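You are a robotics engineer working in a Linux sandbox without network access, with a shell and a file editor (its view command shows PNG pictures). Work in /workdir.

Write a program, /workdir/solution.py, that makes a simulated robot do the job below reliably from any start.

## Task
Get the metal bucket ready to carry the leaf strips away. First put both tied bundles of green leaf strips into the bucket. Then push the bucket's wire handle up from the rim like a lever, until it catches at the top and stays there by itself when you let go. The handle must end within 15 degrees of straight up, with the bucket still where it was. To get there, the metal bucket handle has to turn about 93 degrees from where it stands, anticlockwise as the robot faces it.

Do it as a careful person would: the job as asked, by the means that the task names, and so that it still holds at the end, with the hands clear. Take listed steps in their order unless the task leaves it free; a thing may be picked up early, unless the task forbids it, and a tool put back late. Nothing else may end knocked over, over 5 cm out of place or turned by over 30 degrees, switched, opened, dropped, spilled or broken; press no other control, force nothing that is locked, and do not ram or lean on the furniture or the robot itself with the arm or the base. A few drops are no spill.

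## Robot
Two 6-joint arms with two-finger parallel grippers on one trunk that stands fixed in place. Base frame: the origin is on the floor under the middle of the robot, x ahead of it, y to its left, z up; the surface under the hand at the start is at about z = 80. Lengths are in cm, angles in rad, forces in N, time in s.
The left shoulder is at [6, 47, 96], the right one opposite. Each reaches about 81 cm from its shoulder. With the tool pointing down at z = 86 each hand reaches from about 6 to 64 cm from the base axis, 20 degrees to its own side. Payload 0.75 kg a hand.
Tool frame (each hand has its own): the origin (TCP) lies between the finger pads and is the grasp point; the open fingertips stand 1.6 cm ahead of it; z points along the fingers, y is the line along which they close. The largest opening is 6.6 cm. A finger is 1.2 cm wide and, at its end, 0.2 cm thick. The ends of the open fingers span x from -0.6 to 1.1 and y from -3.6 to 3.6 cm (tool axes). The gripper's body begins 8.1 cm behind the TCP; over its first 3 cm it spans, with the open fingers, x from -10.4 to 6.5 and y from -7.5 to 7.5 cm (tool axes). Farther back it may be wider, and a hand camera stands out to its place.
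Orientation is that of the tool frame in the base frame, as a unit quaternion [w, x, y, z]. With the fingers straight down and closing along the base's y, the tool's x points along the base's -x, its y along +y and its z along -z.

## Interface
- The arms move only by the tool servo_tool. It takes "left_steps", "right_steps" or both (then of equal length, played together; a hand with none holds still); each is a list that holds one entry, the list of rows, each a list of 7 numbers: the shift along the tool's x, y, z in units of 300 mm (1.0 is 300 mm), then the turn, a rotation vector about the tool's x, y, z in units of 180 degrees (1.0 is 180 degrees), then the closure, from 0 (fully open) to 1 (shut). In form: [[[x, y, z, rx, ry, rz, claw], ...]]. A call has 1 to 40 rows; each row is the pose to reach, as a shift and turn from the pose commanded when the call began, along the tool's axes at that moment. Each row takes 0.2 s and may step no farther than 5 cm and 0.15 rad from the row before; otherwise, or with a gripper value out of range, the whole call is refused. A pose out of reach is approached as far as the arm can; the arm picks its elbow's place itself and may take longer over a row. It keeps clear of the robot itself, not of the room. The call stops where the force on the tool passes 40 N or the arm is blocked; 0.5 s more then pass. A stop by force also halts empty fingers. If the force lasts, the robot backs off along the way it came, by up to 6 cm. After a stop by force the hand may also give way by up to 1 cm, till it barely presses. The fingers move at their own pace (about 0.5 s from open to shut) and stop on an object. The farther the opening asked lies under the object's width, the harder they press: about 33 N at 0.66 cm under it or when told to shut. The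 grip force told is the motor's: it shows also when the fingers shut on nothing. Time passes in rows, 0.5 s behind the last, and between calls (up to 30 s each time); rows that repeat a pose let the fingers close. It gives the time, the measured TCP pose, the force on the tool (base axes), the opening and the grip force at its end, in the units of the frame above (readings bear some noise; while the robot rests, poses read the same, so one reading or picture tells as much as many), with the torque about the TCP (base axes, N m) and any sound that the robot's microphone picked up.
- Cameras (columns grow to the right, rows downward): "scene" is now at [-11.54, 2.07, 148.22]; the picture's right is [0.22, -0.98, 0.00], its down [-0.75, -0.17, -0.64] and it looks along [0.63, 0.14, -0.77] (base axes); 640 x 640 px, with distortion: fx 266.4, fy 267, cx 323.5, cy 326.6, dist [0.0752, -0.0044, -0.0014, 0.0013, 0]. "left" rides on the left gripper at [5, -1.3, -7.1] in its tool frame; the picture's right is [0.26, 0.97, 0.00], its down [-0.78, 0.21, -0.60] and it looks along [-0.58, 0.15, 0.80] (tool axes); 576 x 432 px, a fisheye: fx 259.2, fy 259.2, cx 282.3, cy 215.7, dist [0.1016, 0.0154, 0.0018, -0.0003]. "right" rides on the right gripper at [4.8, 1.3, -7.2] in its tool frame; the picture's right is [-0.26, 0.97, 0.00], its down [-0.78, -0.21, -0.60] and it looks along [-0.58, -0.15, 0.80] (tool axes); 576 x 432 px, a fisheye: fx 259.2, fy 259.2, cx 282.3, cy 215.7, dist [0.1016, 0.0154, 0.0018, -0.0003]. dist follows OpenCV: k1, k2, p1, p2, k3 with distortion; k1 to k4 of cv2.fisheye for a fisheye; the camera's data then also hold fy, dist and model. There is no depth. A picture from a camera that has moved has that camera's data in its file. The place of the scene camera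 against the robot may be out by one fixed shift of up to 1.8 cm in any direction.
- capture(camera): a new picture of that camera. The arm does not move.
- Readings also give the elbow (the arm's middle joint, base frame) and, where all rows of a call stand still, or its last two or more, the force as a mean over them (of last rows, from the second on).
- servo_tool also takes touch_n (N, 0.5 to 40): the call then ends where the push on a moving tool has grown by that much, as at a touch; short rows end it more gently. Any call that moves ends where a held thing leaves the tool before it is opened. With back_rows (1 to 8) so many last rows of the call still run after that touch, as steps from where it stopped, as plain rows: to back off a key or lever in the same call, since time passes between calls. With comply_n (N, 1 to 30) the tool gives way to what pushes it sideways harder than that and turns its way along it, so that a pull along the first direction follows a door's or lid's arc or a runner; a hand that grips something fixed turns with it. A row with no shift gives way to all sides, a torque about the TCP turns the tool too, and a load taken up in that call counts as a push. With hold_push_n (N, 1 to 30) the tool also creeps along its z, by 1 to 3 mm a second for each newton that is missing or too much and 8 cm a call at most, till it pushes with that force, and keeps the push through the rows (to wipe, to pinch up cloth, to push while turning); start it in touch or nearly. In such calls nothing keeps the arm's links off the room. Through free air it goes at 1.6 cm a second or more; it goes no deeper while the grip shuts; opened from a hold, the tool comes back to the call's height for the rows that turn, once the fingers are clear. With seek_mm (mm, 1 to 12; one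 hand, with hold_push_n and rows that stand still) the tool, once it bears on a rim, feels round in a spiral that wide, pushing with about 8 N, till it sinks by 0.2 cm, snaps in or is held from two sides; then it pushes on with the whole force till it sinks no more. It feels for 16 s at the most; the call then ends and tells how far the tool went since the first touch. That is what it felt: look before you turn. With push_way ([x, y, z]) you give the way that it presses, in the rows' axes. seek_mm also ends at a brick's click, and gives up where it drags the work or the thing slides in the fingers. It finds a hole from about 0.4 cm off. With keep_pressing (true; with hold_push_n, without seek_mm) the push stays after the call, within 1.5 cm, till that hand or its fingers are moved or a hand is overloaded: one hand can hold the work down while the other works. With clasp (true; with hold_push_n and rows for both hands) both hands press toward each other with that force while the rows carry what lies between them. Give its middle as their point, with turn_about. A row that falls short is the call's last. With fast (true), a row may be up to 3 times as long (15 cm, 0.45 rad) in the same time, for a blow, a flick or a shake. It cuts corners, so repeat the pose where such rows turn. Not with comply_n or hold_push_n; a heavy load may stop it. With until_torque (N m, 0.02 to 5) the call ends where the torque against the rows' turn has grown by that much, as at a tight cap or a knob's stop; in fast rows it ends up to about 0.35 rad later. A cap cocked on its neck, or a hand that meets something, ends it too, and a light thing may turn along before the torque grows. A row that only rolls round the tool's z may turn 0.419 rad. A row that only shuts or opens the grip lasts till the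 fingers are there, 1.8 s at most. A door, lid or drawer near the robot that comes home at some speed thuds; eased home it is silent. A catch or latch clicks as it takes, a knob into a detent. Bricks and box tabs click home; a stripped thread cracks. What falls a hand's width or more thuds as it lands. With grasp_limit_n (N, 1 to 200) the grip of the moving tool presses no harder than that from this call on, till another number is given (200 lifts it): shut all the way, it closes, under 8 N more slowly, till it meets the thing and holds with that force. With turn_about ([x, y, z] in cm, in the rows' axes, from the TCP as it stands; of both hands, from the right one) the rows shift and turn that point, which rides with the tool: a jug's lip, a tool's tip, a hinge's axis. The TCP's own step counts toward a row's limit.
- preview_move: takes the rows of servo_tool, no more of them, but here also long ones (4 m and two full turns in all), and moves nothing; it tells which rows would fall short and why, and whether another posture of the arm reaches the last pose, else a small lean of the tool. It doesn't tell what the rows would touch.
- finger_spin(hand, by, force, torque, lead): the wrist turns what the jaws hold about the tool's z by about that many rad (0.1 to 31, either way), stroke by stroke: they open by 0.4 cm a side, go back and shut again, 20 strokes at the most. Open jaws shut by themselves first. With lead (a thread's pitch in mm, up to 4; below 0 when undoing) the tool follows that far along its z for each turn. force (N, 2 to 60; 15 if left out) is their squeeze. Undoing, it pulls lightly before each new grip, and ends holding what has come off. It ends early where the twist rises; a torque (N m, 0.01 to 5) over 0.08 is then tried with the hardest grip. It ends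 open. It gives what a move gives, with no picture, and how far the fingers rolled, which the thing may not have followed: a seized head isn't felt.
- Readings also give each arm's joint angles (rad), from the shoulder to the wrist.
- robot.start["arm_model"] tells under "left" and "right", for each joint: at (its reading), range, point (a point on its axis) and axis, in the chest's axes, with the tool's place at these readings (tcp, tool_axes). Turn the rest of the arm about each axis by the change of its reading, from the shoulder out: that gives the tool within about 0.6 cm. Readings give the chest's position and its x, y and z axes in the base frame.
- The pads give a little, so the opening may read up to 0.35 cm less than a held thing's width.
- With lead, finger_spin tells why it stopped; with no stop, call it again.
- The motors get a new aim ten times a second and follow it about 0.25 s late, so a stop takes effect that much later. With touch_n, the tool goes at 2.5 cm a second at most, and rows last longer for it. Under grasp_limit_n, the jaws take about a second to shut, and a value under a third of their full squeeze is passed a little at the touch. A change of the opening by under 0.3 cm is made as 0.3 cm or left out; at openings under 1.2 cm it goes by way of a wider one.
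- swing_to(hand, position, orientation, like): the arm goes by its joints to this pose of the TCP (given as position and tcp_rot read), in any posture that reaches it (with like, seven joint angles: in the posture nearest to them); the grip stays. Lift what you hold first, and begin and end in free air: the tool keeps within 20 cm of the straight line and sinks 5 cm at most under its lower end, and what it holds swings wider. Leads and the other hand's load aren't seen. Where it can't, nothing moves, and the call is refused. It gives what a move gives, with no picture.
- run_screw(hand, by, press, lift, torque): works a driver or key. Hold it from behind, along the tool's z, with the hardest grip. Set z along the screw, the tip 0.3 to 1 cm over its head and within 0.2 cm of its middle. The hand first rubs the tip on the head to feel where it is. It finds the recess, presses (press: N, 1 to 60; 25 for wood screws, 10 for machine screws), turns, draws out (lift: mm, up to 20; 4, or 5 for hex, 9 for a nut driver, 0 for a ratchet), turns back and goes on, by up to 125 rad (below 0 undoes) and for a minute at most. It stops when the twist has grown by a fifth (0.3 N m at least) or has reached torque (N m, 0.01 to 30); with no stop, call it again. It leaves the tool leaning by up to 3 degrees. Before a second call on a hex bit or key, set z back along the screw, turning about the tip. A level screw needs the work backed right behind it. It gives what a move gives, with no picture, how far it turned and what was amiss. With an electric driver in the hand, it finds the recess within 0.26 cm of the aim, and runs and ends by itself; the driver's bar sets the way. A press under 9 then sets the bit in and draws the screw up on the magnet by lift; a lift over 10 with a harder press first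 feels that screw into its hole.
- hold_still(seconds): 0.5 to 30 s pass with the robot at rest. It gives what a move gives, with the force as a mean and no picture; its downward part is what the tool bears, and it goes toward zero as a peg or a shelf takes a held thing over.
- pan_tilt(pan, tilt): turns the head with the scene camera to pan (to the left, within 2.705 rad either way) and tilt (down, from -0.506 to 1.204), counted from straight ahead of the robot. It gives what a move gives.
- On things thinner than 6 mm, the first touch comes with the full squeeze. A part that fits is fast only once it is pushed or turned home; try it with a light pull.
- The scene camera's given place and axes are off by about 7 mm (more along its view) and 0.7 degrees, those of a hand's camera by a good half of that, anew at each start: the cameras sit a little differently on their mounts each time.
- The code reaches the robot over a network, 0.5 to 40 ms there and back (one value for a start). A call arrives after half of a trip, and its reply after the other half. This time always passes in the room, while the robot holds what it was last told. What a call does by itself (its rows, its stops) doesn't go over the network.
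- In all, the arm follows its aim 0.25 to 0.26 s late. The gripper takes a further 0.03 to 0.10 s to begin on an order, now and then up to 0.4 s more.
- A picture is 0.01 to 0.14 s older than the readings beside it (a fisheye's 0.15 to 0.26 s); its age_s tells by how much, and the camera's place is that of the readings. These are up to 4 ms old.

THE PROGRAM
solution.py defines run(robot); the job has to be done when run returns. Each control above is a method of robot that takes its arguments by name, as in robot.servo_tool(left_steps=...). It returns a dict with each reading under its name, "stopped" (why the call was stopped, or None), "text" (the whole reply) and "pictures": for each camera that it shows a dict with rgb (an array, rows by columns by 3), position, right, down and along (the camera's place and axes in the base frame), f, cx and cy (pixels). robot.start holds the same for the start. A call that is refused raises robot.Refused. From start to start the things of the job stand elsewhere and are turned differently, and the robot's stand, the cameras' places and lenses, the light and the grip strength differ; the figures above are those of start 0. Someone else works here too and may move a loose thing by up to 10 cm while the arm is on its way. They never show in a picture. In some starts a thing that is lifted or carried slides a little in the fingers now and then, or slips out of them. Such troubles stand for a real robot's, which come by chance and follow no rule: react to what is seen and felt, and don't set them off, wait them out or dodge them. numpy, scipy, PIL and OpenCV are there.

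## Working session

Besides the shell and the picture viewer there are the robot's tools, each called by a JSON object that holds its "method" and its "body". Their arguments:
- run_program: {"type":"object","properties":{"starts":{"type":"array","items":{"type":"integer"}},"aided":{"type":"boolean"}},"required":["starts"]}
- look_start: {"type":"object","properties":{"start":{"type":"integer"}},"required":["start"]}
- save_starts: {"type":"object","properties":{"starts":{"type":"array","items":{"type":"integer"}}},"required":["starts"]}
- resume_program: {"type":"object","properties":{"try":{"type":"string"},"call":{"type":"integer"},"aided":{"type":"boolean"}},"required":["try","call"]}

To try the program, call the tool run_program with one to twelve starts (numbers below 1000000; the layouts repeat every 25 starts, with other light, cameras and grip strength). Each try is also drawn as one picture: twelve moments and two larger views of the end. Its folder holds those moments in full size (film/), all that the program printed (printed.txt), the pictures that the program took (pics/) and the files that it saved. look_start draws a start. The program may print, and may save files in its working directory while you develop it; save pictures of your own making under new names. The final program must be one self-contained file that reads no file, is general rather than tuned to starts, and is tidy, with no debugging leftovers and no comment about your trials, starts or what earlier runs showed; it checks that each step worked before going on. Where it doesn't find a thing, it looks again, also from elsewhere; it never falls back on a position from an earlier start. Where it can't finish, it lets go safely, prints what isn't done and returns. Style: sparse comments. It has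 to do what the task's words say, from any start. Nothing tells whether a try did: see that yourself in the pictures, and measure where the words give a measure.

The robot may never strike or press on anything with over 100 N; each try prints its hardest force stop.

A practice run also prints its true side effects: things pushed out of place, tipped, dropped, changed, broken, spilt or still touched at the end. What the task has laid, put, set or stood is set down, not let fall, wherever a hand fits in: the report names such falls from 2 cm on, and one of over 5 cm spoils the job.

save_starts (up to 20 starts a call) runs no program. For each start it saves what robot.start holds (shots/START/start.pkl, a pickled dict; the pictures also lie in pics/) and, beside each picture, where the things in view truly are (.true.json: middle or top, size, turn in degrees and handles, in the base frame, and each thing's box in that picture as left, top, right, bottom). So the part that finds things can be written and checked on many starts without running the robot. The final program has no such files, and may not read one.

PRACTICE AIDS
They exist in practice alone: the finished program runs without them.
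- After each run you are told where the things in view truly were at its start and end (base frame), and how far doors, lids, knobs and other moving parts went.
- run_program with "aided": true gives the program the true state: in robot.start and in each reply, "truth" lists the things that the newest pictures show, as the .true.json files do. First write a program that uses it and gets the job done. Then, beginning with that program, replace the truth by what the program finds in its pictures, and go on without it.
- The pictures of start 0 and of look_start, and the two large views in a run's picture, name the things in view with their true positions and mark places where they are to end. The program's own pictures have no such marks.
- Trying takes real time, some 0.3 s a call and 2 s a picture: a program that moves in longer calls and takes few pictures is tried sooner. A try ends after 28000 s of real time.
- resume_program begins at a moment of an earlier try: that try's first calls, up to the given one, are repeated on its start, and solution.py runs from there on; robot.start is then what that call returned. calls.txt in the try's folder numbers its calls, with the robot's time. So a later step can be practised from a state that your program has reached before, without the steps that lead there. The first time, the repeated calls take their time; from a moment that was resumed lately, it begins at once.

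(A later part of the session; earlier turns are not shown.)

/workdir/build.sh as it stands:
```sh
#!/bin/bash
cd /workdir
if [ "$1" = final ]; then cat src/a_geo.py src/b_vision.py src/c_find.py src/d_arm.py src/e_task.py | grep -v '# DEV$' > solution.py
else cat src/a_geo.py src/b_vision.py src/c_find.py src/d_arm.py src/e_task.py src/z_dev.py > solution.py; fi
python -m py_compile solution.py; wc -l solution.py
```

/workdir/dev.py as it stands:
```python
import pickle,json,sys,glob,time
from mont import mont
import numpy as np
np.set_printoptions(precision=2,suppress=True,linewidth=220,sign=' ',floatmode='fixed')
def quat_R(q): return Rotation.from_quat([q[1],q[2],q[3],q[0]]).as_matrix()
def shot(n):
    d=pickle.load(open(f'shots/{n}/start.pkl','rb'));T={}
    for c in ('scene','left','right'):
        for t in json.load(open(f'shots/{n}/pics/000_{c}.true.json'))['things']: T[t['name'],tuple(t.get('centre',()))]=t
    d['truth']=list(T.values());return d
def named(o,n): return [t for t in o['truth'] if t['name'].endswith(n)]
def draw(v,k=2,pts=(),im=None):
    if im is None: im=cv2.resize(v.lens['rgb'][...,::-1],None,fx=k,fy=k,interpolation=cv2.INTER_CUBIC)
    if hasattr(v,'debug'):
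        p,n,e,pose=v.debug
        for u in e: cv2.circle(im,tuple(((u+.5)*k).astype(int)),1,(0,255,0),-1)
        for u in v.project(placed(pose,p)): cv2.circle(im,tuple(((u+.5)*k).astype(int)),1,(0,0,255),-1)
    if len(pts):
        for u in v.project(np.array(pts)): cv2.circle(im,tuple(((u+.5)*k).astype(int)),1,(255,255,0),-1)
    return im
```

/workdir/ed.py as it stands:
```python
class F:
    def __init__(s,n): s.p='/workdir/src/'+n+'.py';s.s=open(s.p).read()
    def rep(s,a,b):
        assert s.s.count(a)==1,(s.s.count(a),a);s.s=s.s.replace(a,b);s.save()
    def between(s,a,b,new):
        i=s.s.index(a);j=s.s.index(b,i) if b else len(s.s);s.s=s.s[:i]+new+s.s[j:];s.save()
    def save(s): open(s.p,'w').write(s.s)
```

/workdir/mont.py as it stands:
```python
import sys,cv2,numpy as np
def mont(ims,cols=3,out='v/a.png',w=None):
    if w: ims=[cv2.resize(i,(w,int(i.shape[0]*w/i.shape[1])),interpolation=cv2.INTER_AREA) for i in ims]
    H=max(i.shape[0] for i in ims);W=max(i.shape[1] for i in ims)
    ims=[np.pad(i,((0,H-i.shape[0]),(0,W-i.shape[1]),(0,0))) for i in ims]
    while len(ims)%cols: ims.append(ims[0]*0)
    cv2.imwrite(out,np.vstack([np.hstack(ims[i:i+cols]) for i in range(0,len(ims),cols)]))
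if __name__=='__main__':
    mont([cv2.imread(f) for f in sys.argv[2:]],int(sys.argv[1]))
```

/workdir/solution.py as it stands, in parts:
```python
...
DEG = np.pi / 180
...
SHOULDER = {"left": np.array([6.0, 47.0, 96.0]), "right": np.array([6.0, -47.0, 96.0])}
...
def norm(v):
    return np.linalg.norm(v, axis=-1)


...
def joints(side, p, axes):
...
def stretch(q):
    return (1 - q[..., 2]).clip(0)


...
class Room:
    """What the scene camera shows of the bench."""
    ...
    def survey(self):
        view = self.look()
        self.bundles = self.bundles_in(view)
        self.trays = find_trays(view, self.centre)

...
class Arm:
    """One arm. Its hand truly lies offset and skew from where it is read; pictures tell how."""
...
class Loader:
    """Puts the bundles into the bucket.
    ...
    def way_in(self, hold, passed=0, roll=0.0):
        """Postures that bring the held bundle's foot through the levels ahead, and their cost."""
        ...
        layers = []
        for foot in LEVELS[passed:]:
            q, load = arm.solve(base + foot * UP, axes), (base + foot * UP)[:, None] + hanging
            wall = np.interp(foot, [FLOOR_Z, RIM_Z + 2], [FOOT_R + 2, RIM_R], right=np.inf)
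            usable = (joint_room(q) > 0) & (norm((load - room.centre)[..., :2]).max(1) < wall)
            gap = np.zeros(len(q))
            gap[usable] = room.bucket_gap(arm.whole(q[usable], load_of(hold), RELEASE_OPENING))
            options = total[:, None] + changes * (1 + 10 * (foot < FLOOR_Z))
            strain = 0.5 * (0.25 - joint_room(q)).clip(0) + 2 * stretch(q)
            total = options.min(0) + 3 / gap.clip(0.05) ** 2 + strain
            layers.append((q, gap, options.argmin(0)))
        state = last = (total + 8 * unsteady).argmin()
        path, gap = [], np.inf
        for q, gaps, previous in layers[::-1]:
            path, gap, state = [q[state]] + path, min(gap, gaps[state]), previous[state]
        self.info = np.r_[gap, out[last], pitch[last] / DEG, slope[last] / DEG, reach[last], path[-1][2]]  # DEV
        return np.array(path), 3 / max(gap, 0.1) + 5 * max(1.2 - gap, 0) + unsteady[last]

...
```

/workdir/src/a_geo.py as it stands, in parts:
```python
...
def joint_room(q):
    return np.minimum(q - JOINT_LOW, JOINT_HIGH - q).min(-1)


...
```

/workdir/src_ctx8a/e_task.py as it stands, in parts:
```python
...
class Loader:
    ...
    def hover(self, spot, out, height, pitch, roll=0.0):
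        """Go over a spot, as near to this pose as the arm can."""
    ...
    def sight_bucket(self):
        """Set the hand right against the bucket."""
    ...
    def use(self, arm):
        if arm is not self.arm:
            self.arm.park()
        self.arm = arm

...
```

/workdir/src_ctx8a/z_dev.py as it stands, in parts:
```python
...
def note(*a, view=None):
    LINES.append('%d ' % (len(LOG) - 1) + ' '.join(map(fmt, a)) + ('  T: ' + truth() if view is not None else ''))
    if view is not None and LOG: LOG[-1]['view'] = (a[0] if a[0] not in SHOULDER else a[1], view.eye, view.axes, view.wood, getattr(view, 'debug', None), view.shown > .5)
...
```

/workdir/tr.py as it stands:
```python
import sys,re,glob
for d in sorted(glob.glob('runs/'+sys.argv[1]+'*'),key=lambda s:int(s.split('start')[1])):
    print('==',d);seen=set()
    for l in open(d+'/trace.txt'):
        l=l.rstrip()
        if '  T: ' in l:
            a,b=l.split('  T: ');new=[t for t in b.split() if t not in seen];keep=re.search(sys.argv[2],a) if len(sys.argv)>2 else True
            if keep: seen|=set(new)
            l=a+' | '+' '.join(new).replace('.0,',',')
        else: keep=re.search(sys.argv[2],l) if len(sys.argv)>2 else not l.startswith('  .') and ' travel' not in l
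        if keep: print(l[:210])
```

```bash
cd /workdir && cat > t40.py <<'EOF'
exec(open('solution.py').read()+open('dev.py').read())
rows=[]
for d in sorted(glob.glob('runs/03[125]_*')+glob.glob('runs/039_*')+glob.glob('runs/041*')):
    L=pickle.load(open(d+'/log.pkl','rb'));n=int(d.split('start')[1])
    for i,o in enumerate(L):
        if 'left_position' in o:
            for s in SHOULDER:
                p=np.array(o[s+'_position']);q=joints(s,p,Rotation.from_quat(np.roll(o[s+'_tcp_rot'],-1)).as_matrix())
                rows.append((n,i,s=='left',q[2],q[4],norm(np.array(o[s+'_force'])),*p))
R=np.array(rows);np.save('/tmp/F.npy',R)
for a,b in zip([.3,.5,.6,.7,.8,.9,1,1.1,1.3,1.6],[.5,.6,.7,.8,.9,1,1.1,1.3,1.6,3]):
    f=R[(R[:,3]>=a)&(R[:,3]<b),5]
    if len(f): print(a,len(f),np.percentile(f,[50,90,100]))
print(R[(R[:,5]>29)&~np.isin(R[:,0]%25,[4,12,14])])
EOF
python t40.py; python tr.py 035_start320 "hold|way in|rest" | cut -c1-150 | tail -12
```

```text
0.3 24 [ 18.61  33.62  37.32]
0.5 29 [ 24.99  38.11  39.25]
0.6 17 [ 24.93  37.48  38.79]
0.7 34 [ 17.67  34.85  38.58]
0.8 16 [ 27.59  31.47  32.84]
0.9 98 [ 21.75  27.13  30.29]
1 270 [ 18.12  24.83  29.95]
1.1 168 [ 15.34  22.94  25.77]
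1.3 2572 [  3.08  15.39  23.48]
1.6 1028 [  9.02  14.18  20.31]
[[223.00  26.00   1.00   1.00   1.03  29.95  41.41  -3.46  96.90]
 [305.00  84.00   0.00   0.84   1.07  30.32  41.94   3.15 116.06]
 [305.00  86.00   0.00   1.00   1.08  29.07  41.10  -0.11 116.53]
 [308.00  28.00   1.00   0.77   1.16  33.56  44.70  -3.41  99.14]
 [308.00  33.00   1.00   0.75   1.15  30.55  45.19  -3.88  95.04]
 [320.00  86.00   1.00   0.72   1.34  29.97  40.25  -3.63  98.32]
 [320.00  88.00   1.00   0.63   1.42  31.42  40.26  -3.69  98.41]
 [324.00  88.00   0.00   0.77   1.12  32.49  41.91   3.51 115.71]]
70 way in 2.68 [1.21,6.5,42.0,74.16,4.83,1.09]
72 hold [5.86,1.25,32.16] [7.68,0.74,82.66] 3.17 | b[43,25.2,107,173,96,99.6]
74 hold [7.68,0.74,82.66] [7.67,0.69,83.73] 3.17 | b[42.8,10.6,120,140,133,113.3]
76 hold [7.67,0.69,83.73] [7.66,0.62,83.98] 3.17 | b[42.1,-6.6,121.3,118,148,115.9]
78 hold [7.66,0.62,83.98] [7.63,0.6,83.96] 3.17 | 
78 way in 5.2 [2.25,2.0,14.0,97.96,6.53,0.45]
80 hold [7.63,0.6,83.96] [7.52,0.49,84.43] 3.17 | b[37.7,-0.1,117.8,116,129,110.7]
83 hold [7.52,0.49,84.43] [7.53,0.47,84.41] 3.17 | b[37.7,0.1,108.7,115,118,100.9]
85 hold [7.53,0.47,84.41] [7.4,0.32,85.28] 3.15 | b[39.2,-2.6,100.6,116,110,92.6]
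87 hold [7.4,0.32,85.28] [7.38,0.24,86.71] 3.15 | b[40.6,-5.4,92.1,112,102,84.0]
87 rest 5.95 [2.08,2.0,14.0,100.71,6.19,0.46]
90 hold [7.38,0.24,86.71] [7.36,0.24,86.85] 3.15 | b[40.8,-5.9,88.5,111,97,80.4]
```

```bash
cd /workdir && python tr.py 031_start212 "way in|rest|^[0-9]+ hold " | cut -c1-110; python tr.py 035_start312 "way in|rest|^[0-9]+ hold " | cut -c1-110 | grep -B1 rest;  python tr.py 032_start308 "way in|rest|^[0-9]+ hold " | cut -c1-110 | grep -B1 rest; cat t38.py | head -30; cat fake.py | head -30
```

```text
== runs/031_start212
14 hold [-3.07,0.87,15.0] [-2.94,1.37,17.41] 3.19 | b[47.1,33.1,87.8,-15,1,86.4] K[46,-2,93,0,0,80.0] b[41.7,2
14 way in 36.49 [0.0,3.0,55.0,72.41,5.98,1.41]
32 hold [6.09,0.8,40.0] [6.57,0.88,59.4] 3.19 | b[42.2,46.7,87.2,23,15,83.9]
32 way in 1.73 [2.15,4.0,28.0,87.4,4.49,0.5]
34 hold [6.57,0.88,59.4] [6.54,0.95,60.08] 3.19 | b[45.7,23.2,105.7,24,60,100.6]
36 hold [6.54,0.95,60.08] [6.56,1.0,60.17] 3.19 | b[44.1,13.1,119.2,11,100,112.5]
38 hold [6.56,1.0,60.17] [6.66,0.96,55.86] 3.19 | b[45.3,1.1,118.3,-42,114,110.4]
41 hold [6.66,0.96,55.86] [6.65,0.94,56.02] 3.19 | b[46.7,0.1,108.6,-44,102,100.4]
43 hold [6.65,0.94,56.02] [6.71,0.87,57.11] 3.19 | b[49.8,-1.8,99.9,-34,99,91.7]
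45 hold [6.71,0.87,57.11] [6.72,0.79,58.52] 3.19 | b[50.6,-3.2,92.1,144,88,84.1]
45 rest 1.69 [2.26,4.0,28.0,86.52,4.8,0.49]
48 hold [6.72,0.79,58.52] [6.63,0.8,58.31] 3.19 | b[50.5,-3,88.5,140,83,80.4]
63 hold [6.13,1.1,35.0] [6.22,1.19,39.03] 3.22 | b[49.7,-2.4,88.4,103,90,80.4] b[41.6,23.6,87.8,-169,5,86.3]
63 way in 2.05 [1.53,5.5,40.0,79.03,4.76,0.84]
65 hold [6.22,1.19,39.03] [6.33,1.25,44.43] 3.19 | b[41.5,23.2,109.4,-141,62,103.1]
67 hold [6.33,1.25,44.43] [6.82,1.37,45.66] 3.19 | b[43.1,13.7,117.3,-154,88,109.5]
69 hold [6.82,1.37,45.66] [6.8,1.34,45.78] 3.19 | b[43.6,-2.4,118.3,119,105,110.3]
72 hold [6.8,1.34,45.78] [6.86,1.24,46.43] 3.19 | b[44.7,-3.9,108.5,119,96,100.4]
74 hold [6.86,1.24,46.43] [6.87,1.24,46.44] 3.19 | b[45.9,-6.4,99.3,29,90,91.2]
76 hold [6.87,1.24,46.44] [6.87,1.24,46.35] 3.19 | b[47.3,-8.4,91.5,-60,85,83.4]
76 rest 1.4 [2.27,5.5,34.0,80.35,4.49,0.56]
79 hold [6.87,1.24,46.35] [6.88,1.25,46.63] 3.19 | b[49.7,-2.3,88.4,-131,90,80.4] b[46.7,-7.5,88.5,-60,75,80.4
47 hold [6.38,1.17,47.44] [6.37,1.14,47.83] 3.2 | b[49.9,-3.7,91.6,136,80,83.5]
47 rest 1.53 [2.19,5.0,34.0,81.83,4.63,0.77]
--
96 hold [6.75,0.95,48.95] [6.77,0.85,49.33] 3.17 | b[46.4,-8.1,91,-67,86,82.9]
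96 rest 1.54 [2.24,5.0,34.0,83.33,4.58,0.76]
29 hold [6.78,1.81,62.05] [6.75,1.84,62.01] 3.16 | b[45.5,-3.7,92.6,-94,89,84.5]
29 rest 1.6 [2.18,4.0,22.0,84.01,4.42,0.73]
--
62 hold [6.04,1.35,43.81] [6.02,1.33,43.97] 3.16 | b[41.1,-7.7,92,113,75,83.9]
62 rest 1.46 [2.17,5.5,34.0,77.97,4.85,1.0]
exec(open('solution.py').read()+open('dev.py').read())
class Fake:
    def __init__(s,n): s.start=shot(n)
    def capture(s,camera): return s.start
r=Fake(14);room=Room(r);room.survey();arm=Arm(r,room,'left');L=Loader(arm)
for K in ((41,-12),(42,-13),(46,-12),(41,-17)):
  for L.graze in (0.7,1.4,2.1,2.8):
    room.centre=np.r_[K,0.]
    s=f'{K} D{norm((room.centre-SHOULDER["left"])[:2]):.0f} graze {L.graze}'
    for a,t in ((6.3,30),(6.3,40)):
        h=np.array([a,1.0,t*DEG]);path,c=L.way_in(h)
        s+=f' | t{t} c{c:.0f} g{L.info[0]:.1f} p{L.info[2]:.0f} s{L.info[3]:.0f} r{L.info[4]:.0f}'
    print(s,fmt((L.gap_inside(path,load_of(h))-L.graze).round(1)[7:]))
import pickle,json,sys,runpy,numpy as np
S=runpy.run_path('solution.py')
class R:
    def __init__(s,n):
        s.start=pickle.load(open(f'shots/{n}/start.pkl','rb'));s.start['truth']=json.load(open(f'shots/{n}/pics/000_scene.true.json'))['things'];s.o=dict(s.start)
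    def capture(s,camera): return {}
    def servo_tool(s,**kw):
        s.o=dict(s.o)
        for sd in ('left','right'):
            if sd+'_steps' in kw:
                r=np.array(kw[sd+'_steps'][0][-1]);M=S['quat_R'](s.o[sd+'_tcp_rot'])
                s.o[sd+'_position']=s.o[sd+'_position']+M@r[:3]*30
                s.o[sd+'_tcp_rot']=np.roll(S['Rotation'].from_matrix(M@S['from_vec'](r[3:6]*np.pi)).as_quat(),1)
        return s.o
S['main'](R(int(sys.argv[1])))
```

```bash
cd /workdir && cat > t41.py <<'EOF'
src=open('solution.py').read().replace("+ 2 * stretch(q)\n","+ W(stretch(q))\n").replace("path[-1][2]]","np.array(path)[:,2].min()]")
exec(src+open('dev.py').read())
class Fake:
    def __init__(s,n): s.start=shot(n)
    def capture(s,camera): return s.start
r=Fake(12);room=Room(r);room.survey();A={s:Arm(r,room,s) for s in SHOULDER};L=Loader(A['left'],A['right'])
for K,side in (((46,-2),'left'),((46,-2),'right'),((41,-2),'left'),((46,3),'left')):
  L.placer=A[side];room.centre=np.r_[K,0.]
  for a,t in ((6.1,38),(6.3,45),(6.85,46),(6.7,58),(7.6,84)):
    s=f'{K} {side} a{a} t{t}'
    for W in (lambda s:2*s,lambda s:2*s+20*s*s,lambda s:2*s+100*s**3):
        h=np.array([a,1.0,t*DEG]);path,c=L.way_in(h)
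        s+=f' | c{c:.1f} g{L.info[0]:.1f} s{L.info[3]:.0f} r{L.info[4]:.1f} q{L.info[5]:.2f}'
    print(s)
EOF
python t41.py
```

```text
(46, -2) left a6.1 t38 | c3.9 g1.0 s78 r4.7 q0.82 | c3.9 g1.0 s78 r4.7 q0.82 | c2.8 g1.2 s78 r5.7 q0.92
(46, -2) left a6.3 t45 | c1.7 g1.8 s81 r4.5 q0.73 | c2.2 g1.6 s85 r4.5 q0.96 | c2.2 g1.6 s85 r4.5 q0.96
(46, -2) left a6.85 t46 | c1.5 g2.3 s80 r4.8 q0.62 | c1.9 g1.9 s84 r4.8 q0.89 | c1.9 g1.9 s84 r4.8 q0.89
(46, -2) left a6.7 t58 | c1.7 g2.2 s86 r4.7 q0.53 | c2.1 g1.8 s88 r4.7 q0.71 | c2.2 g1.8 s88 r5.2 q0.77
(46, -2) left a7.6 t84 | c6.9 g1.7 s102 r6.6 q0.47 | c7.8 g1.3 s104 r6.0 q0.61 | c8.3 g1.2 s104 r6.5 q0.68
(46, -2) right a6.1 t38 | c1.9 g1.6 s78 r4.7 q0.99 | c1.9 g1.6 s78 r4.7 q1.00 | c1.9 g1.6 s78 r4.7 q0.99
(46, -2) right a6.3 t45 | c1.5 g2.0 s79 r4.5 q0.90 | c1.5 g2.2 s81 r4.5 q0.96 | c1.5 g2.0 s79 r4.5 q0.92
(46, -2) right a6.85 t46 | c1.5 g2.3 s80 r4.8 q0.89 | c1.5 g2.3 s80 r4.8 q0.95 | c1.5 g2.3 s80 r4.8 q0.95
(46, -2) right a6.7 t58 | c1.6 g2.2 s84 r4.7 q0.78 | c1.7 g2.3 s86 r4.7 q0.90 | c1.7 g2.3 s86 r4.7 q0.90
(46, -2) right a7.6 t84 | c5.0 g2.2 s96 r7.2 q0.43 | c5.5 g1.9 s98 r6.6 q0.58 | c6.1 g1.6 s94 r10.2 q0.72
(41, -2) left a6.1 t38 | c1.9 g1.6 s78 r4.7 q0.99 | c1.9 g1.6 s78 r4.7 q1.00 | c1.9 g1.6 s78 r4.7 q0.99
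(41, -2) left a6.3 t45 | c1.5 g2.0 s79 r4.5 q0.90 | c1.5 g2.2 s81 r4.5 q0.96 | c1.5 g2.0 s79 r4.5 q0.92
(41, -2) left a6.85 t46 | c1.5 g2.3 s80 r4.8 q0.89 | c1.5 g2.3 s80 r4.8 q0.95 | c1.5 g2.3 s80 r4.8 q0.95
(41, -2) left a6.7 t58 | c1.6 g2.2 s84 r4.7 q0.78 | c1.7 g2.3 s86 r4.7 q0.90 | c1.7 g2.3 s86 r4.7 q0.90
(41, -2) left a7.6 t84 | c5.0 g2.2 s96 r7.2 q0.43 | c5.5 g1.9 s98 r6.6 q0.58 | c6.1 g1.6 s94 r10.2 q0.72
(46, 3) left a6.1 t38 | c1.8 g1.7 s78 r4.7 q1.00 | c1.8 g1.7 s78 r4.7 q1.00 | c1.8 g1.7 s78 r4.7 q1.00
(46, 3) left a6.3 t45 | c1.5 g2.0 s79 r4.5 q0.97 | c1.5 g2.0 s79 r4.5 q0.97 | c1.5 g2.0 s79 r4.5 q0.97
(46, 3) left a6.85 t46 | c1.5 g2.3 s80 r4.8 q0.95 | c1.5 g2.3 s80 r4.8 q0.99 | c1.5 g2.3 s80 r4.8 q0.99
(46, 3) left a6.7 t58 | c1.6 g2.2 s84 r4.7 q0.86 | c1.7 g2.3 s86 r4.7 q0.97 | c1.7 g2.3 s86 r4.7 q0.97
(46, 3) left a7.6 t84 | c4.8 g2.0 s94 r7.7 q0.43 | c5.0 g2.1 s96 r7.2 q0.58 | c5.3 g2.1 s98 r6.6 q0.69
```

```bash
cd /workdir && cat > /tmp/e.py <<'EOF'
from ed import F
e=F('e_task')
e.rep("strain = 0.5 * (0.25 - joint_room(q)).clip(0) + 2 * stretch(q)\n","strain = 0.5 * (0.25 - joint_room(q)).clip(0) + 2 * stretch(q) + 20 * stretch(q) ** 2\n")
e.rep("""        for self.placer in (self.picker, self.helper):
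            self.use(self.placer)
            self.sight_bucket()
            costs = np.array([self.way_in(hold)[1] for hold in holds])
            note("holds", costs)  # DEV
            if costs.min() < 6:
                break
""","""        choices = []
        for arm in (self.picker, self.helper):
            self.use(arm)
            self.sight_bucket()
            self.placer = arm
            costs = np.array([self.way_in(hold)[1] for hold in holds])
            choices.append((arm, costs))
            note("holds", costs)  # DEV
            if costs.min() < 2.8:
                break
        self.placer, costs = min(choices, key=lambda choice: choice[1].min())
""")
EOF
PYTHONPATH=. python /tmp/e.py && ./build.sh
```

```text
1380 solution.py
```

{"method": "run_program", "body": {"starts": [1004,404,429,454,412,437,462,414], "aided": true}}

```text
start 1004: the program ran to its end; ended at 238 s after 121 calls; force stops 0; side effects: none; picture: runs/042_start1004/film.png
truly, at the start (base frame, cm): fresh strip bundle middle [44.3, 35.5, 81.3], turned 28.0 degrees; metal bucket middle [41.0, -7.0, 93.0], turned 0.0 degrees; fresh strip bundle middle [44.3, 19.7, 81.3], turned 170.0 degrees; metal bucket handle middle [41.0, -16.3, 103.5], turned to 93.0 degrees (shut 93.0, open -93.0)
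truly, at the end (base frame, cm): fresh strip bundle middle [43.6, -0.8, 88.1], turned 56.0 degrees; metal bucket middle [41.1, -6.8, 93.0], turned 0.0 degrees; fresh strip bundle middle [48.0, -4.6, 88.3], turned -134.0 degrees; metal bucket handle middle [41.1, -7.2, 113.3], turned to 2.2 degrees (shut 93.0, open -93.0)
truly, parts that move: metal bucket handle turns from 93 (shut) to -93 (open) degrees: 93 at the start, 2.2 to 93 on the way, 2.2 at the end; part of a fresh leaf strip turns from 0 (shut) to 45 (open) degrees: -0 at the start, -0 to -0 on the way, -0 at the end; part of a fresh leaf strip turns from 0 (shut) to 45 (open) degrees: 0 at the start, 0 to 0 on the way, 0 at the end; left bench drawer slides from 0 (shut) to 320 (open) mm: 0 at the start, 0 to 0 on the way, 0 at the end; middle bench drawer slides from 0 (shut) to 320 (open) mm: 0 at the start, 0 to 0 on the way, 0 at the end; part of a fresh leaf strip turns from 0 (shut) to 45 (open) degrees: 0 at the start, 0 to 0 on the way, 0 at the end; part of a fresh leaf strip turns from 0 (shut) to 45 (open) degrees: 0 at the start, 0 to 0 on the way, 0 at the end; part of a fresh leaf strip turns from 0 (shut) to 45 (open) degrees: -3.2 at the start, -3.2 to -3.2 on the way, -3.2 at the end
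Done: both bundles are in the bucket and its handle stands upright.

start 404: the program ran to its end; ended at 235 s after 119 calls; force stops 0; side effects: none; picture: runs/042_start404/film.png
truly, at the start (base frame, cm): fresh strip bundle middle [44.3, 35.5, 81.3], turned 28.0 degrees; metal bucket middle [41.0, -7.0, 93.0], turned 0.0 degrees; fresh strip bundle middle [44.3, 19.7, 81.3], turned 170.0 degrees; metal bucket handle middle [41.0, -16.3, 103.5], turned to 93.0 degrees (shut 93.0, open -93.0)
truly, at the end (base frame, cm): fresh strip bundle middle [43.2, -0.4, 88.2], turned 58.0 degrees; metal bucket middle [41.1, -6.8, 93.0], turned 0.0 degrees; fresh strip bundle middle [47.7, -4.9, 88.2], turned -141.0 degrees; metal bucket handle middle [41.1, -7.1, 113.3], turned to 2.2 degrees (shut 93.0, open -93.0)
truly, parts that move: metal bucket handle turns from 93 (shut) to -93 (open) degrees: 93 at the start, 2.2 to 93 on the way, 2.2 at the end; left bench drawer slides from 0 (shut) to 320 (open) mm: 0 at the start, 0 to 0 on the way, 0 at the end; middle bench drawer slides from 0 (shut) to 320 (open) mm: 0 at the start, 0 to 0 on the way, 0 at the end; part of a fresh leaf strip turns from 0 (shut) to 45 (open) degrees: 0 at the start, 0 to 0 on the way, 0 at the end; part of a fresh leaf strip turns from 0 (shut) to 45 (open) degrees: 0 at the start, 0 to 0 on the way, 0 at the end; part of a fresh leaf strip turns from 0 (shut) to 45 (open) degrees: -3.2 at the start, -3.2 to -3.2 on the way, -3.2 at the end; part of a fresh leaf strip turns from 0 (shut) to 45 (open) degrees: 0 at the start, 0 to 0 on the way, 0 at the end; part of a fresh leaf strip turns from 0 (shut) to 45 (open) degrees: -3.8 at the start, -3.8 to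 -3.8 on the way, -3.8 at the end
Done: both bundles are in the bucket and its handle stands upright.

start 429: the program ran to its end; ended at 148 s after 87 calls; force stops 0; side effects: none; picture: runs/042_start429/film.png
truly, at the start (base frame, cm): fresh strip bundle middle [44.3, 35.5, 81.3], turned 28.0 degrees; metal bucket middle [41.0, -7.0, 93.0], turned 0.0 degrees; fresh strip bundle middle [44.3, 19.7, 81.3], turned 170.0 degrees; metal bucket handle middle [41.0, -16.3, 103.5], turned to 93.0 degrees (shut 93.0, open -93.0)
truly, at the end (base frame, cm): fresh strip bundle middle [46.8, -9.6, 88.1], turned 129.0 degrees; metal bucket middle [41.1, -6.8, 93.0], turned 0.0 degrees; fresh strip bundle middle [42.7, -14.0, 88.3], turned -70.0 degrees; metal bucket handle middle [41.1, -7.3, 113.3], turned to 3.0 degrees (shut 93.0, open -93.0)
truly, parts that move: metal bucket handle turns from 93 (shut) to -93 (open) degrees: 93 at the start, 3 to 93 on the way, 3 at the end; left bench drawer slides from 0 (shut) to 320 (open) mm: 0 at the start, 0 to 0 on the way, 0 at the end; part of a fresh leaf strip turns from 0 (shut) to 45 (open) degrees: 0 at the start, 0 to 0 on the way, 0 at the end; part of a fresh leaf strip turns from 0 (shut) to 45 (open) degrees: 0 at the start, 0 to 0 on the way, 0 at the end; part of a fresh leaf strip turns from 0 (shut) to 45 (open) degrees: 0 at the start, 0 to 0 on the way, 0 at the end; part of a fresh leaf strip turns from 0 (shut) to 45 (open) degrees: 0 at the start, 0 to 0 on the way, 0 at the end; part of a fresh leaf strip turns from 0 (shut) to 45 (open) degrees: 0 at the start, 0 to 0 on the way, 0 at the end; part of a fresh leaf strip turns from 0 (shut) to 45 (open) degrees: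 0 at the start, 0 to 0 on the way, 0 at the end
Done: both bundles are in the bucket and its handle stands upright.

start 454: the program ran to its end; ended at 238 s after 123 calls; force stops 0; side effects: none; picture: runs/042_start454/film.png
truly, at the start (base frame, cm): fresh strip bundle middle [44.3, 35.5, 81.3], turned 28.0 degrees; metal bucket middle [41.0, -7.0, 93.0], turned 0.0 degrees; fresh strip bundle middle [44.3, 19.7, 81.3], turned 170.0 degrees; metal bucket handle middle [41.0, -16.3, 103.5], turned to 93.0 degrees (shut 93.0, open -93.0)
truly, at the end (base frame, cm): fresh strip bundle middle [38.1, -0.7, 88.4], turned 148.0 degrees; metal bucket middle [41.1, -6.8, 93.0], turned 0.0 degrees; fresh strip bundle middle [47.6, -4.7, 88.2], turned -140.0 degrees; metal bucket handle middle [41.1, -7.3, 113.3], turned to 2.8 degrees (shut 93.0, open -93.0)
truly, parts that move: metal bucket handle turns from 93 (shut) to -93 (open) degrees: 93 at the start, 2.8 to 93 on the way, 2.8 at the end; part of a fresh leaf strip turns from 0 (shut) to 45 (open) degrees: -0 at the start, -0 to -0 on the way, 0 at the end; left bench drawer slides from 0 (shut) to 320 (open) mm: 0 at the start, 0 to 0 on the way, 0 at the end; middle bench drawer slides from 0 (shut) to 320 (open) mm: 0 at the start, 0 to 0 on the way, 0 at the end; part of a fresh leaf strip turns from 0 (shut) to 45 (open) degrees: 0 at the start, 0 to 0 on the way, 0 at the end; part of a fresh leaf strip turns from 0 (shut) to 45 (open) degrees: 0 at the start, 0 to 0 on the way, 0 at the end; part of a fresh leaf strip turns from 0 (shut) to 45 (open) degrees: -3.2 at the start, -3.2 to -3.2 on the way, -3.2 at the end; part of a fresh leaf strip turns from 0 (shut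) to 45 (open) degrees: 0 at the start, 0 to 0 on the way, 0 at the end
Done: both bundles are in the bucket and its handle stands upright.

start 412: the program ran to its end; ended at 202 s after 123 calls; force stops 0; side effects: none; picture: runs/042_start412/film.png
truly, at the start (base frame, cm): fresh strip bundle middle [47.2, 33.3, 81.3], turned -16.0 degrees; metal bucket middle [46.0, -2.0, 93.0], turned 0.0 degrees; fresh strip bundle middle [41.7, 23.0, 81.3], turned -170.0 degrees; metal bucket handle middle [46.0, -11.3, 103.5], turned to 93.0 degrees (shut 93.0, open -93.0)
truly, at the end (base frame, cm): fresh strip bundle middle [49.7, -2.5, 88.4], turned 55.0 degrees; metal bucket middle [46.2, -1.9, 93.0], turned 1.0 degrees; fresh strip bundle middle [47.8, -8.8, 88.2], turned -59.0 degrees; metal bucket handle middle [46.2, -1.8, 113.3], turned to -0.2 degrees (shut 93.0, open -93.0)
truly, parts that move: metal bucket handle turns from 93 (shut) to -93 (open) degrees: 93 at the start, -0.2 to 93 on the way, -0.2 at the end; left bench drawer slides from 0 (shut) to 320 (open) mm: 0 at the start, 0 to 0 on the way, 0 at the end; part of a fresh leaf strip turns from 0 (shut) to 45 (open) degrees: 0 at the start, 0 to 0 on the way, 0 at the end; part of a fresh leaf strip turns from 0 (shut) to 45 (open) degrees: 0 at the start, 0 to 0 on the way, 0 at the end; part of a fresh leaf strip turns from 0 (shut) to 45 (open) degrees: 0 at the start, 0 to 0 on the way, 0 at the end; middle bench drawer slides from 0 (shut) to 320 (open) mm: 0 at the start, 0 to 0 on the way, 0 at the end; part of a fresh leaf strip turns from 0 (shut) to 45 (open) degrees: -0 at the start, -0 to -0 on the way, -0 at the end; part of a fresh leaf strip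 turns from 0 (shut) to 45 (open) degrees: -3.2 at the start, -3.2 to -3.2 on the way, -3.2 at the end
Done: both bundles are in the bucket and its handle stands upright.

start 437: the program ran to its end; ended at 183 s after 108 calls; force stops 0; side effects: none; picture: runs/042_start437/film.png
truly, at the start (base frame, cm): fresh strip bundle middle [47.2, 33.3, 81.3], turned -16.0 degrees; metal bucket middle [46.0, -2.0, 93.0], turned 0.0 degrees; fresh strip bundle middle [41.7, 23.0, 81.3], turned -170.0 degrees; metal bucket handle middle [46.0, -11.3, 103.5], turned to 93.0 degrees (shut 93.0, open -93.0)
truly, at the end (base frame, cm): fresh strip bundle middle [52.3, -4.6, 88.2], turned 139.0 degrees; metal bucket middle [46.0, -1.7, 93.0], turned 0.0 degrees; fresh strip bundle middle [47.2, -8.6, 88.2], turned -60.0 degrees; metal bucket handle middle [46.0, -1.9, 113.3], turned to 1.5 degrees (shut 93.0, open -93.0)
truly, parts that move: metal bucket handle turns from 93 (shut) to -93 (open) degrees: 93 at the start, 1.5 to 93 on the way, 1.5 at the end; left bench drawer slides from 0 (shut) to 320 (open) mm: 0 at the start, 0 to 0 on the way, 0 at the end; part of a fresh leaf strip turns from 0 (shut) to 45 (open) degrees: -0 at the start, -0 to -0 on the way, -0 at the end; part of a fresh leaf strip turns from 0 (shut) to 45 (open) degrees: -0 at the start, -0 to -0 on the way, -0 at the end; part of a fresh leaf strip turns from 0 (shut) to 45 (open) degrees: 0 at the start, 0 to 0 on the way, 0 at the end; part of a fresh leaf strip turns from 0 (shut) to 45 (open) degrees: 0 at the start, 0 to 0 on the way, 0 at the end; part of a fresh leaf strip turns from 0 (shut) to 45 (open) degrees: 0 at the start, 0 to 0 on the way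, 0 at the end; part of a fresh leaf strip turns from 0 (shut) to 45 (open) degrees: 0 at the start, 0 to 0 on the way, 0 at the end
Done: both bundles are in the bucket and its handle stands upright.

start 462: the program ran to its end; ended at 176 s after 108 calls; force stops 0; side effects: none; picture: runs/042_start462/film.png
truly, at the start (base frame, cm): fresh strip bundle middle [47.2, 33.3, 81.3], turned -16.0 degrees; metal bucket middle [46.0, -2.0, 93.0], turned 0.0 degrees; fresh strip bundle middle [41.7, 23.0, 81.3], turned -170.0 degrees; metal bucket handle middle [46.0, -11.3, 103.5], turned to 93.0 degrees (shut 93.0, open -93.0)
truly, at the end (base frame, cm): fresh strip bundle middle [50.3, -2.6, 88.4], turned 72.0 degrees; metal bucket middle [46.1, -1.6, 93.0], turned 0.0 degrees; fresh strip bundle middle [48.0, -8.6, 88.3], turned -57.0 degrees; metal bucket handle middle [46.1, -1.7, 113.3], turned to 0.4 degrees (shut 93.0, open -93.0)
truly, parts that move: metal bucket handle turns from 93 (shut) to -93 (open) degrees: 93 at the start, 0.4 to 93 on the way, 0.4 at the end; left bench drawer slides from 0 (shut) to 320 (open) mm: 0 at the start, 0 to 0 on the way, 0 at the end; part of a fresh leaf strip turns from 0 (shut) to 45 (open) degrees: 0 at the start, 0 to 0 on the way, 0 at the end; part of a fresh leaf strip turns from 0 (shut) to 45 (open) degrees: 0 at the start, 0 to 0 on the way, 0 at the end; part of a fresh leaf strip turns from 0 (shut) to 45 (open) degrees: -3.2 at the start, -3.2 to -3.2 on the way, -3.2 at the end; middle bench drawer slides from 0 (shut) to 320 (open) mm: 0 at the start, 0 to 0 on the way, 0 at the end; part of a fresh leaf strip turns from 0 (shut) to 45 (open) degrees: -3.8 at the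 start, -3.8 to -3.8 on the way, -3.8 at the end; part of a fresh leaf strip turns from 0 (shut) to 45 (open) degrees: -3.8 at the start, -3.8 to -3.8 on the way, -3.8 at the end
Done: both bundles are in the bucket and its handle stands upright.

start 414: the program ran to its end; ended at 234 s after 117 calls; force stops 0; side effects: none; picture: runs/042_start414/film.png
truly, at the start (base frame, cm): fresh strip bundle middle [38.8, 31.1, 81.3], turned 174.0 degrees; metal bucket middle [41.0, -12.0, 93.0], turned 0.0 degrees; fresh strip bundle middle [42.9, 12.6, 81.3], turned -174.0 degrees; metal bucket handle middle [41.0, -21.3, 103.5], turned to 93.0 degrees (shut 93.0, open -93.0); part of a fresh leaf strip middle [57.2, -42.3, 80.4], turned to -3.8 degrees (shut 0.0, open 45.0)
truly, at the end (base frame, cm): fresh strip bundle middle [40.7, -10.3, 81.7], turned -120.0 degrees; metal bucket middle [41.0, -11.9, 93.0], turned 0.0 degrees; fresh strip bundle middle [47.2, -9.8, 88.1], turned -143.0 degrees; metal bucket handle middle [41.0, -12.1, 113.3], turned to 0.8 degrees (shut 93.0, open -93.0); part of a fresh leaf strip middle [57.2, -42.3, 80.4], turned to -3.8 degrees (shut 0.0, open 45.0)
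truly, parts that move: metal bucket handle turns from 93 (shut) to -93 (open) degrees: 93 at the start, 0.8 to 93 on the way, 0.8 at the end; part of a fresh leaf strip turns from 0 (shut) to 45 (open) degrees: -3.8 at the start, -3.8 to 0 on the way, -3.8 at the end; left bench drawer slides from 0 (shut) to 320 (open) mm: 0 at the start, 0 to 0 on the way, 0 at the end; middle bench drawer slides from 0 (shut) to 320 (open) mm: 0 at the start, 0 to 0 on the way, 0 at the end; part of a fresh leaf strip turns from 0 (shut) to 45 (open) degrees: 0 at the start, 0 to 0 on the way, 0 at the end; part of a fresh leaf strip turns from 0 (shut) to 45 (open) degrees: 0 at the start, 0 to 0 on the way, 0 at the end; part of a fresh leaf strip turns from 0 (shut) to 45 (open) degrees: -3.2 at the start, -3.2 to -3.2 on the way, -3.2 at the end; part of a fresh leaf strip turns from 0 (shut) to 45 (open) degrees: -3.8 at the start, -3.8 to -3.8 on the way, -3.8 at the end
Done: both bundles are in the bucket and its handle stands upright.
```

```bash
cd /workdir; python tr.py 042 "holds| rest |touch|after" | cut -c1-150
```

```text
== runs/042_start404
3 holds [12.21,7.92,5.74,4.64,9.32,8.46,6.23,3.06]
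6 holds [5.23,3.28,1.8,1.46,3.78,3.01,1.75,1.67]
44 rest 1.53 [2.1,6.0,36.0,79.2,4.81,1.44]
48 touch [0.08,0.15,0.82] | b[41.6,-2.3,88.6,71,80,80.4] K[41,-7,93,0,0,80.0] b[44.3,19.7,81.3,170,0,80.0] H93.0
50 after | b[42.6,-1.6,88.4,56,72,80.4]
88 rest 1.68 [1.78,6.5,34.0,78.03,4.5,1.38]
92 touch [0.05,0.02,0.69] | b[43.2,-0.6,88.2,58,64,80.4] b[46.3,-5.7,88.5,-131,75,80.4]
94 after | b[47.6,-5.2,88.2,-142,65,80.4]
== runs/042_start412
3 holds [11.18,7.39,4.8,2.34,8.25,5.27,4.57,2.47]
16 touch [-0.1,0.08,0.06] | b[47.5,54,81.4,40,0,80.0] K[46,-2,93,0,0,80.0] b[41.7,23,81.3,-170,0,80.0] H93.0
18 after | b[47.5,54,81.3,40,0,80.0]
43 rest 2.04 [1.73,3.0,28.0,86.39,4.57,0.73]
47 touch [0.11,-0.0,0.83] | b[50,-3.2,88.5,129,85,80.4]
49 after | b[49.2,-2.4,88.5,-41,93,80.4]
65 touch [0.08,-0.02,0.09] | b[49.6,-2.7,88.4,82,90,80.4] b[44.5,25.4,81.7,-161,3,80.0]
67 after | b[44.4,25.4,81.3,-161,0,80.0]
92 rest 1.63 [2.0,5.0,38.0,80.72,4.71,0.89]
96 touch [0.24,-0.07,1.15] | b[49.8,-2.5,88.5,-151,89,80.4] b[46.3,-7.6,88.5,-66,79,80.4]
98 after | b[50.3,-1.9,88.6,-132,90,80.4] b[47.4,-9,88.2,-61,66,80.4]
== runs/042_start414
3 holds [27.41,19.98,15.12,13.82,22.14,15.67,13.47,13.15]
6 holds [5.09,2.37,1.79,1.46,4.3,2.74,1.75,1.67]
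42 rest 1.45 [2.14,5.5,34.0,78.38,4.67,1.63]
46 touch [0.28,0.11,0.71] | b[41.5,-6.6,88.4,-120,71,80.4] K[41,-12,93,0,0,80.0] b[42.9,12.6,81.3,-174,0,80.0] H93.0
48 after | b[41,-10.6,81.7,-120,0,80.4]
86 rest 1.51 [2.07,5.5,38.0,79.07,4.64,1.7]
90 touch [0.13,0.1,0.63] | b[40.7,-10.4,81.7,-120,0,80.4] b[45.4,-10.6,88.5,-131,74,80.4]
92 after | b[40.6,-10.4,81.7,-120,0,80.4] b[47.1,-9.9,88,-143,61,80.4]
== runs/042_start429
3 holds [10.74,7.05,7.99,3.67,10.73,7.5,5.4,2.64]
25 rest 3.13 [1.16,4.0,38.0,81.79,5.59,0.87]
29 touch [0.28,-0.17,1.01] | b[45.5,-8.3,88.5,131,77,80.4] K[41,-7,93,0,0,80.0] b[44.3,19.7,81.3,170,0,80.0] H93.0
31 after | b[46.7,-9.9,88.1,129,62,80.4]
56 rest 5.86 [0.8,5.5,40.0,76.9,4.84,0.79]
60 touch [0.13,-0.06,0.79] | b[41.7,-12.9,88.6,-79,80,80.4]
62 after | b[42.6,-14.3,88.3,-70,69,80.4]
== runs/042_start437
3 holds [11.57,7.82,5.51,2.4,8.5,5.61,3.46,2.57]
18 touch [-0.03,-0.15,-0.01] | b[45.3,46.2,81.5,20,1,80.0] K[46,-2,93,0,0,80.0] b[41.7,23,81.3,-170,0,80.0] H93.0
20 after | b[45.3,46.2,81.3,20,0,80.0]
45 rest 1.93 [1.83,4.5,38.0,85.38,4.33,0.91]
49 touch [0.22,-0.08,1.04] | b[50.9,-3.5,88.5,138,80,80.4]
51 after | b[52.2,-4.9,88.2,139,65,80.4]
76 rest 1.92 [1.77,4.5,38.0,83.98,4.38,0.9]
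80 touch [-0.11,-0.09,1.16] | b[46.1,-7.1,88.5,-60,80,80.4]
82 after | b[47.2,-8.9,88.2,-60,65,80.4]
== runs/042_start454
3 holds [11.82,7.7,5.45,4.37,9.07,8.22,6.02,2.84]
6 holds [5.0,3.08,1.79,1.46,4.51,2.84,1.75,1.67]
45 rest 1.71 [1.83,6.5,38.0,78.33,4.81,1.46]
49 touch [0.3,0.25,0.96] | b[41.5,-1.8,88.5,64,82,80.4] K[41,-7,93,0,0,80.0] b[44.3,19.7,81.3,170,0,80.0] H93.0
51 after | b[41.4,-2.4,88.5,53,86,80.4]
89 rest 1.52 [2.08,6.0,36.0,78.47,4.81,1.46]
93 touch [0.28,0.24,0.91] | b[40.6,-2.6,88.5,145,90,80.4] b[46,-5.6,88.6,-128,76,80.4]
95 after | b[38.1,-0.9,88.4,145,90,80.4] b[47.5,-4.9,88.2,-141,65,80.4]
== runs/042_start462
3 holds [9.28,8.29,6.11,2.71,9.19,6.49,3.95,3.43]
16 touch [0.03,0.06,-0.01] | b[48.1,54.1,81.4,42,1,80.0] K[46,-2,93,0,0,80.0] b[41.7,23,81.3,-170,0,80.0] H93.0
18 after | b[48.1,54.1,81.3,42,0,80.0]
45 rest 2.36 [1.44,4.5,40.0,82.69,5.08,0.94]
49 touch [0.08,0.0,0.96] | b[50.9,-3.7,88.5,134,82,80.4]
51 after | b[50.3,-3.1,88.4,138,88,80.4]
76 rest 1.85 [1.69,5.5,40.0,78.98,4.71,0.84]
80 touch [-0.08,-0.2,0.94] | b[50.3,-2.8,88.4,-132,90,80.3] b[46.8,-8.1,88.5,-67,77,80.4]
82 after | b[50.7,-2.6,88.4,-148,89,80.2] b[47.8,-9,88.3,-57,68,80.4]
== runs/042_start1004
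3 holds [12.11,7.86,5.66,4.57,9.26,8.4,6.18,3.0]
6 holds [5.01,3.08,1.79,1.46,4.52,2.85,1.75,1.67]
43 rest 1.69 [1.8,6.5,34.0,77.98,4.63,1.39]
47 touch [0.25,0.05,0.74] | b[42,-2.3,88.6,69,78,80.4] K[41,-7,93,0,0,80.0] b[44.3,19.7,81.3,170,0,80.0] H93.0
49 after | b[43.6,-1,88.1,55,63,80.4]
87 rest 1.64 [1.86,6.5,36.0,78.14,4.61,1.44]
91 touch [0.14,0.26,0.85] | b[43.6,-0.9,88.1,56,63,80.4] b[46.3,-5.7,88.6,-124,79,80.4]
93 after | b[47.8,-4.6,88.3,-135,66,80.4]
```

```bash
cd /workdir && python tr.py 042 "inside" | cut -c1-60 | paste - - ; cat > /tmp/e.py <<'EOF'
from ed import F
e=F('e_task')
e.rep("if costs.min() < 2.8:","if costs.min() < 2:")
e.rep("        self.hover(self.room.centre, 1, 8, 30 * DEG, -160 * DEG)\n","        self.hover(self.room.centre, 1, 8, 30 * DEG, (-160 if self.arm.side == \"left\" else 160) * DEG)\n")
EOF
PYTHONPATH=. python /tmp/e.py && ./build.sh
```

```text
== runs/042_start404	99 inside 63.25 [9.19,12.73] 0.71 | b[43.2,-0.7,88.2,58,64,8
== runs/042_start412	103 inside 55.5 [12.02,8.84] 0.95 | b[49.5,-2.7,88.4,81,90,8
== runs/042_start414	97 inside 87.5 [19.23,9.72] 0.78 | b[40.6,-10.4,81.7,-120,0,
== runs/042_start429	67 inside 52.5 [10.63,8.39] 1.0 | b[46.7,-9.9,88.1,129,62,80
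== runs/042_start437	87 inside 66.0 [12.83,9.3] 0.95 | b[52.2,-4.9,88.2,139,65,80
== runs/042_start454	100 inside 45.0 [8.91,15.08] 0.63 | b[38,-1,88.4,147,92,80.4
== runs/042_start462	87 inside 59.5 [11.97,9.14] 1.0 | b[50.2,-3,88.4,87,90,80.4]
== runs/042_start1004	98 inside 62.25 [8.94,11.48] 0.64 | b[43.6,-0.9,88.1,56,63,8
1380 solution.py
```

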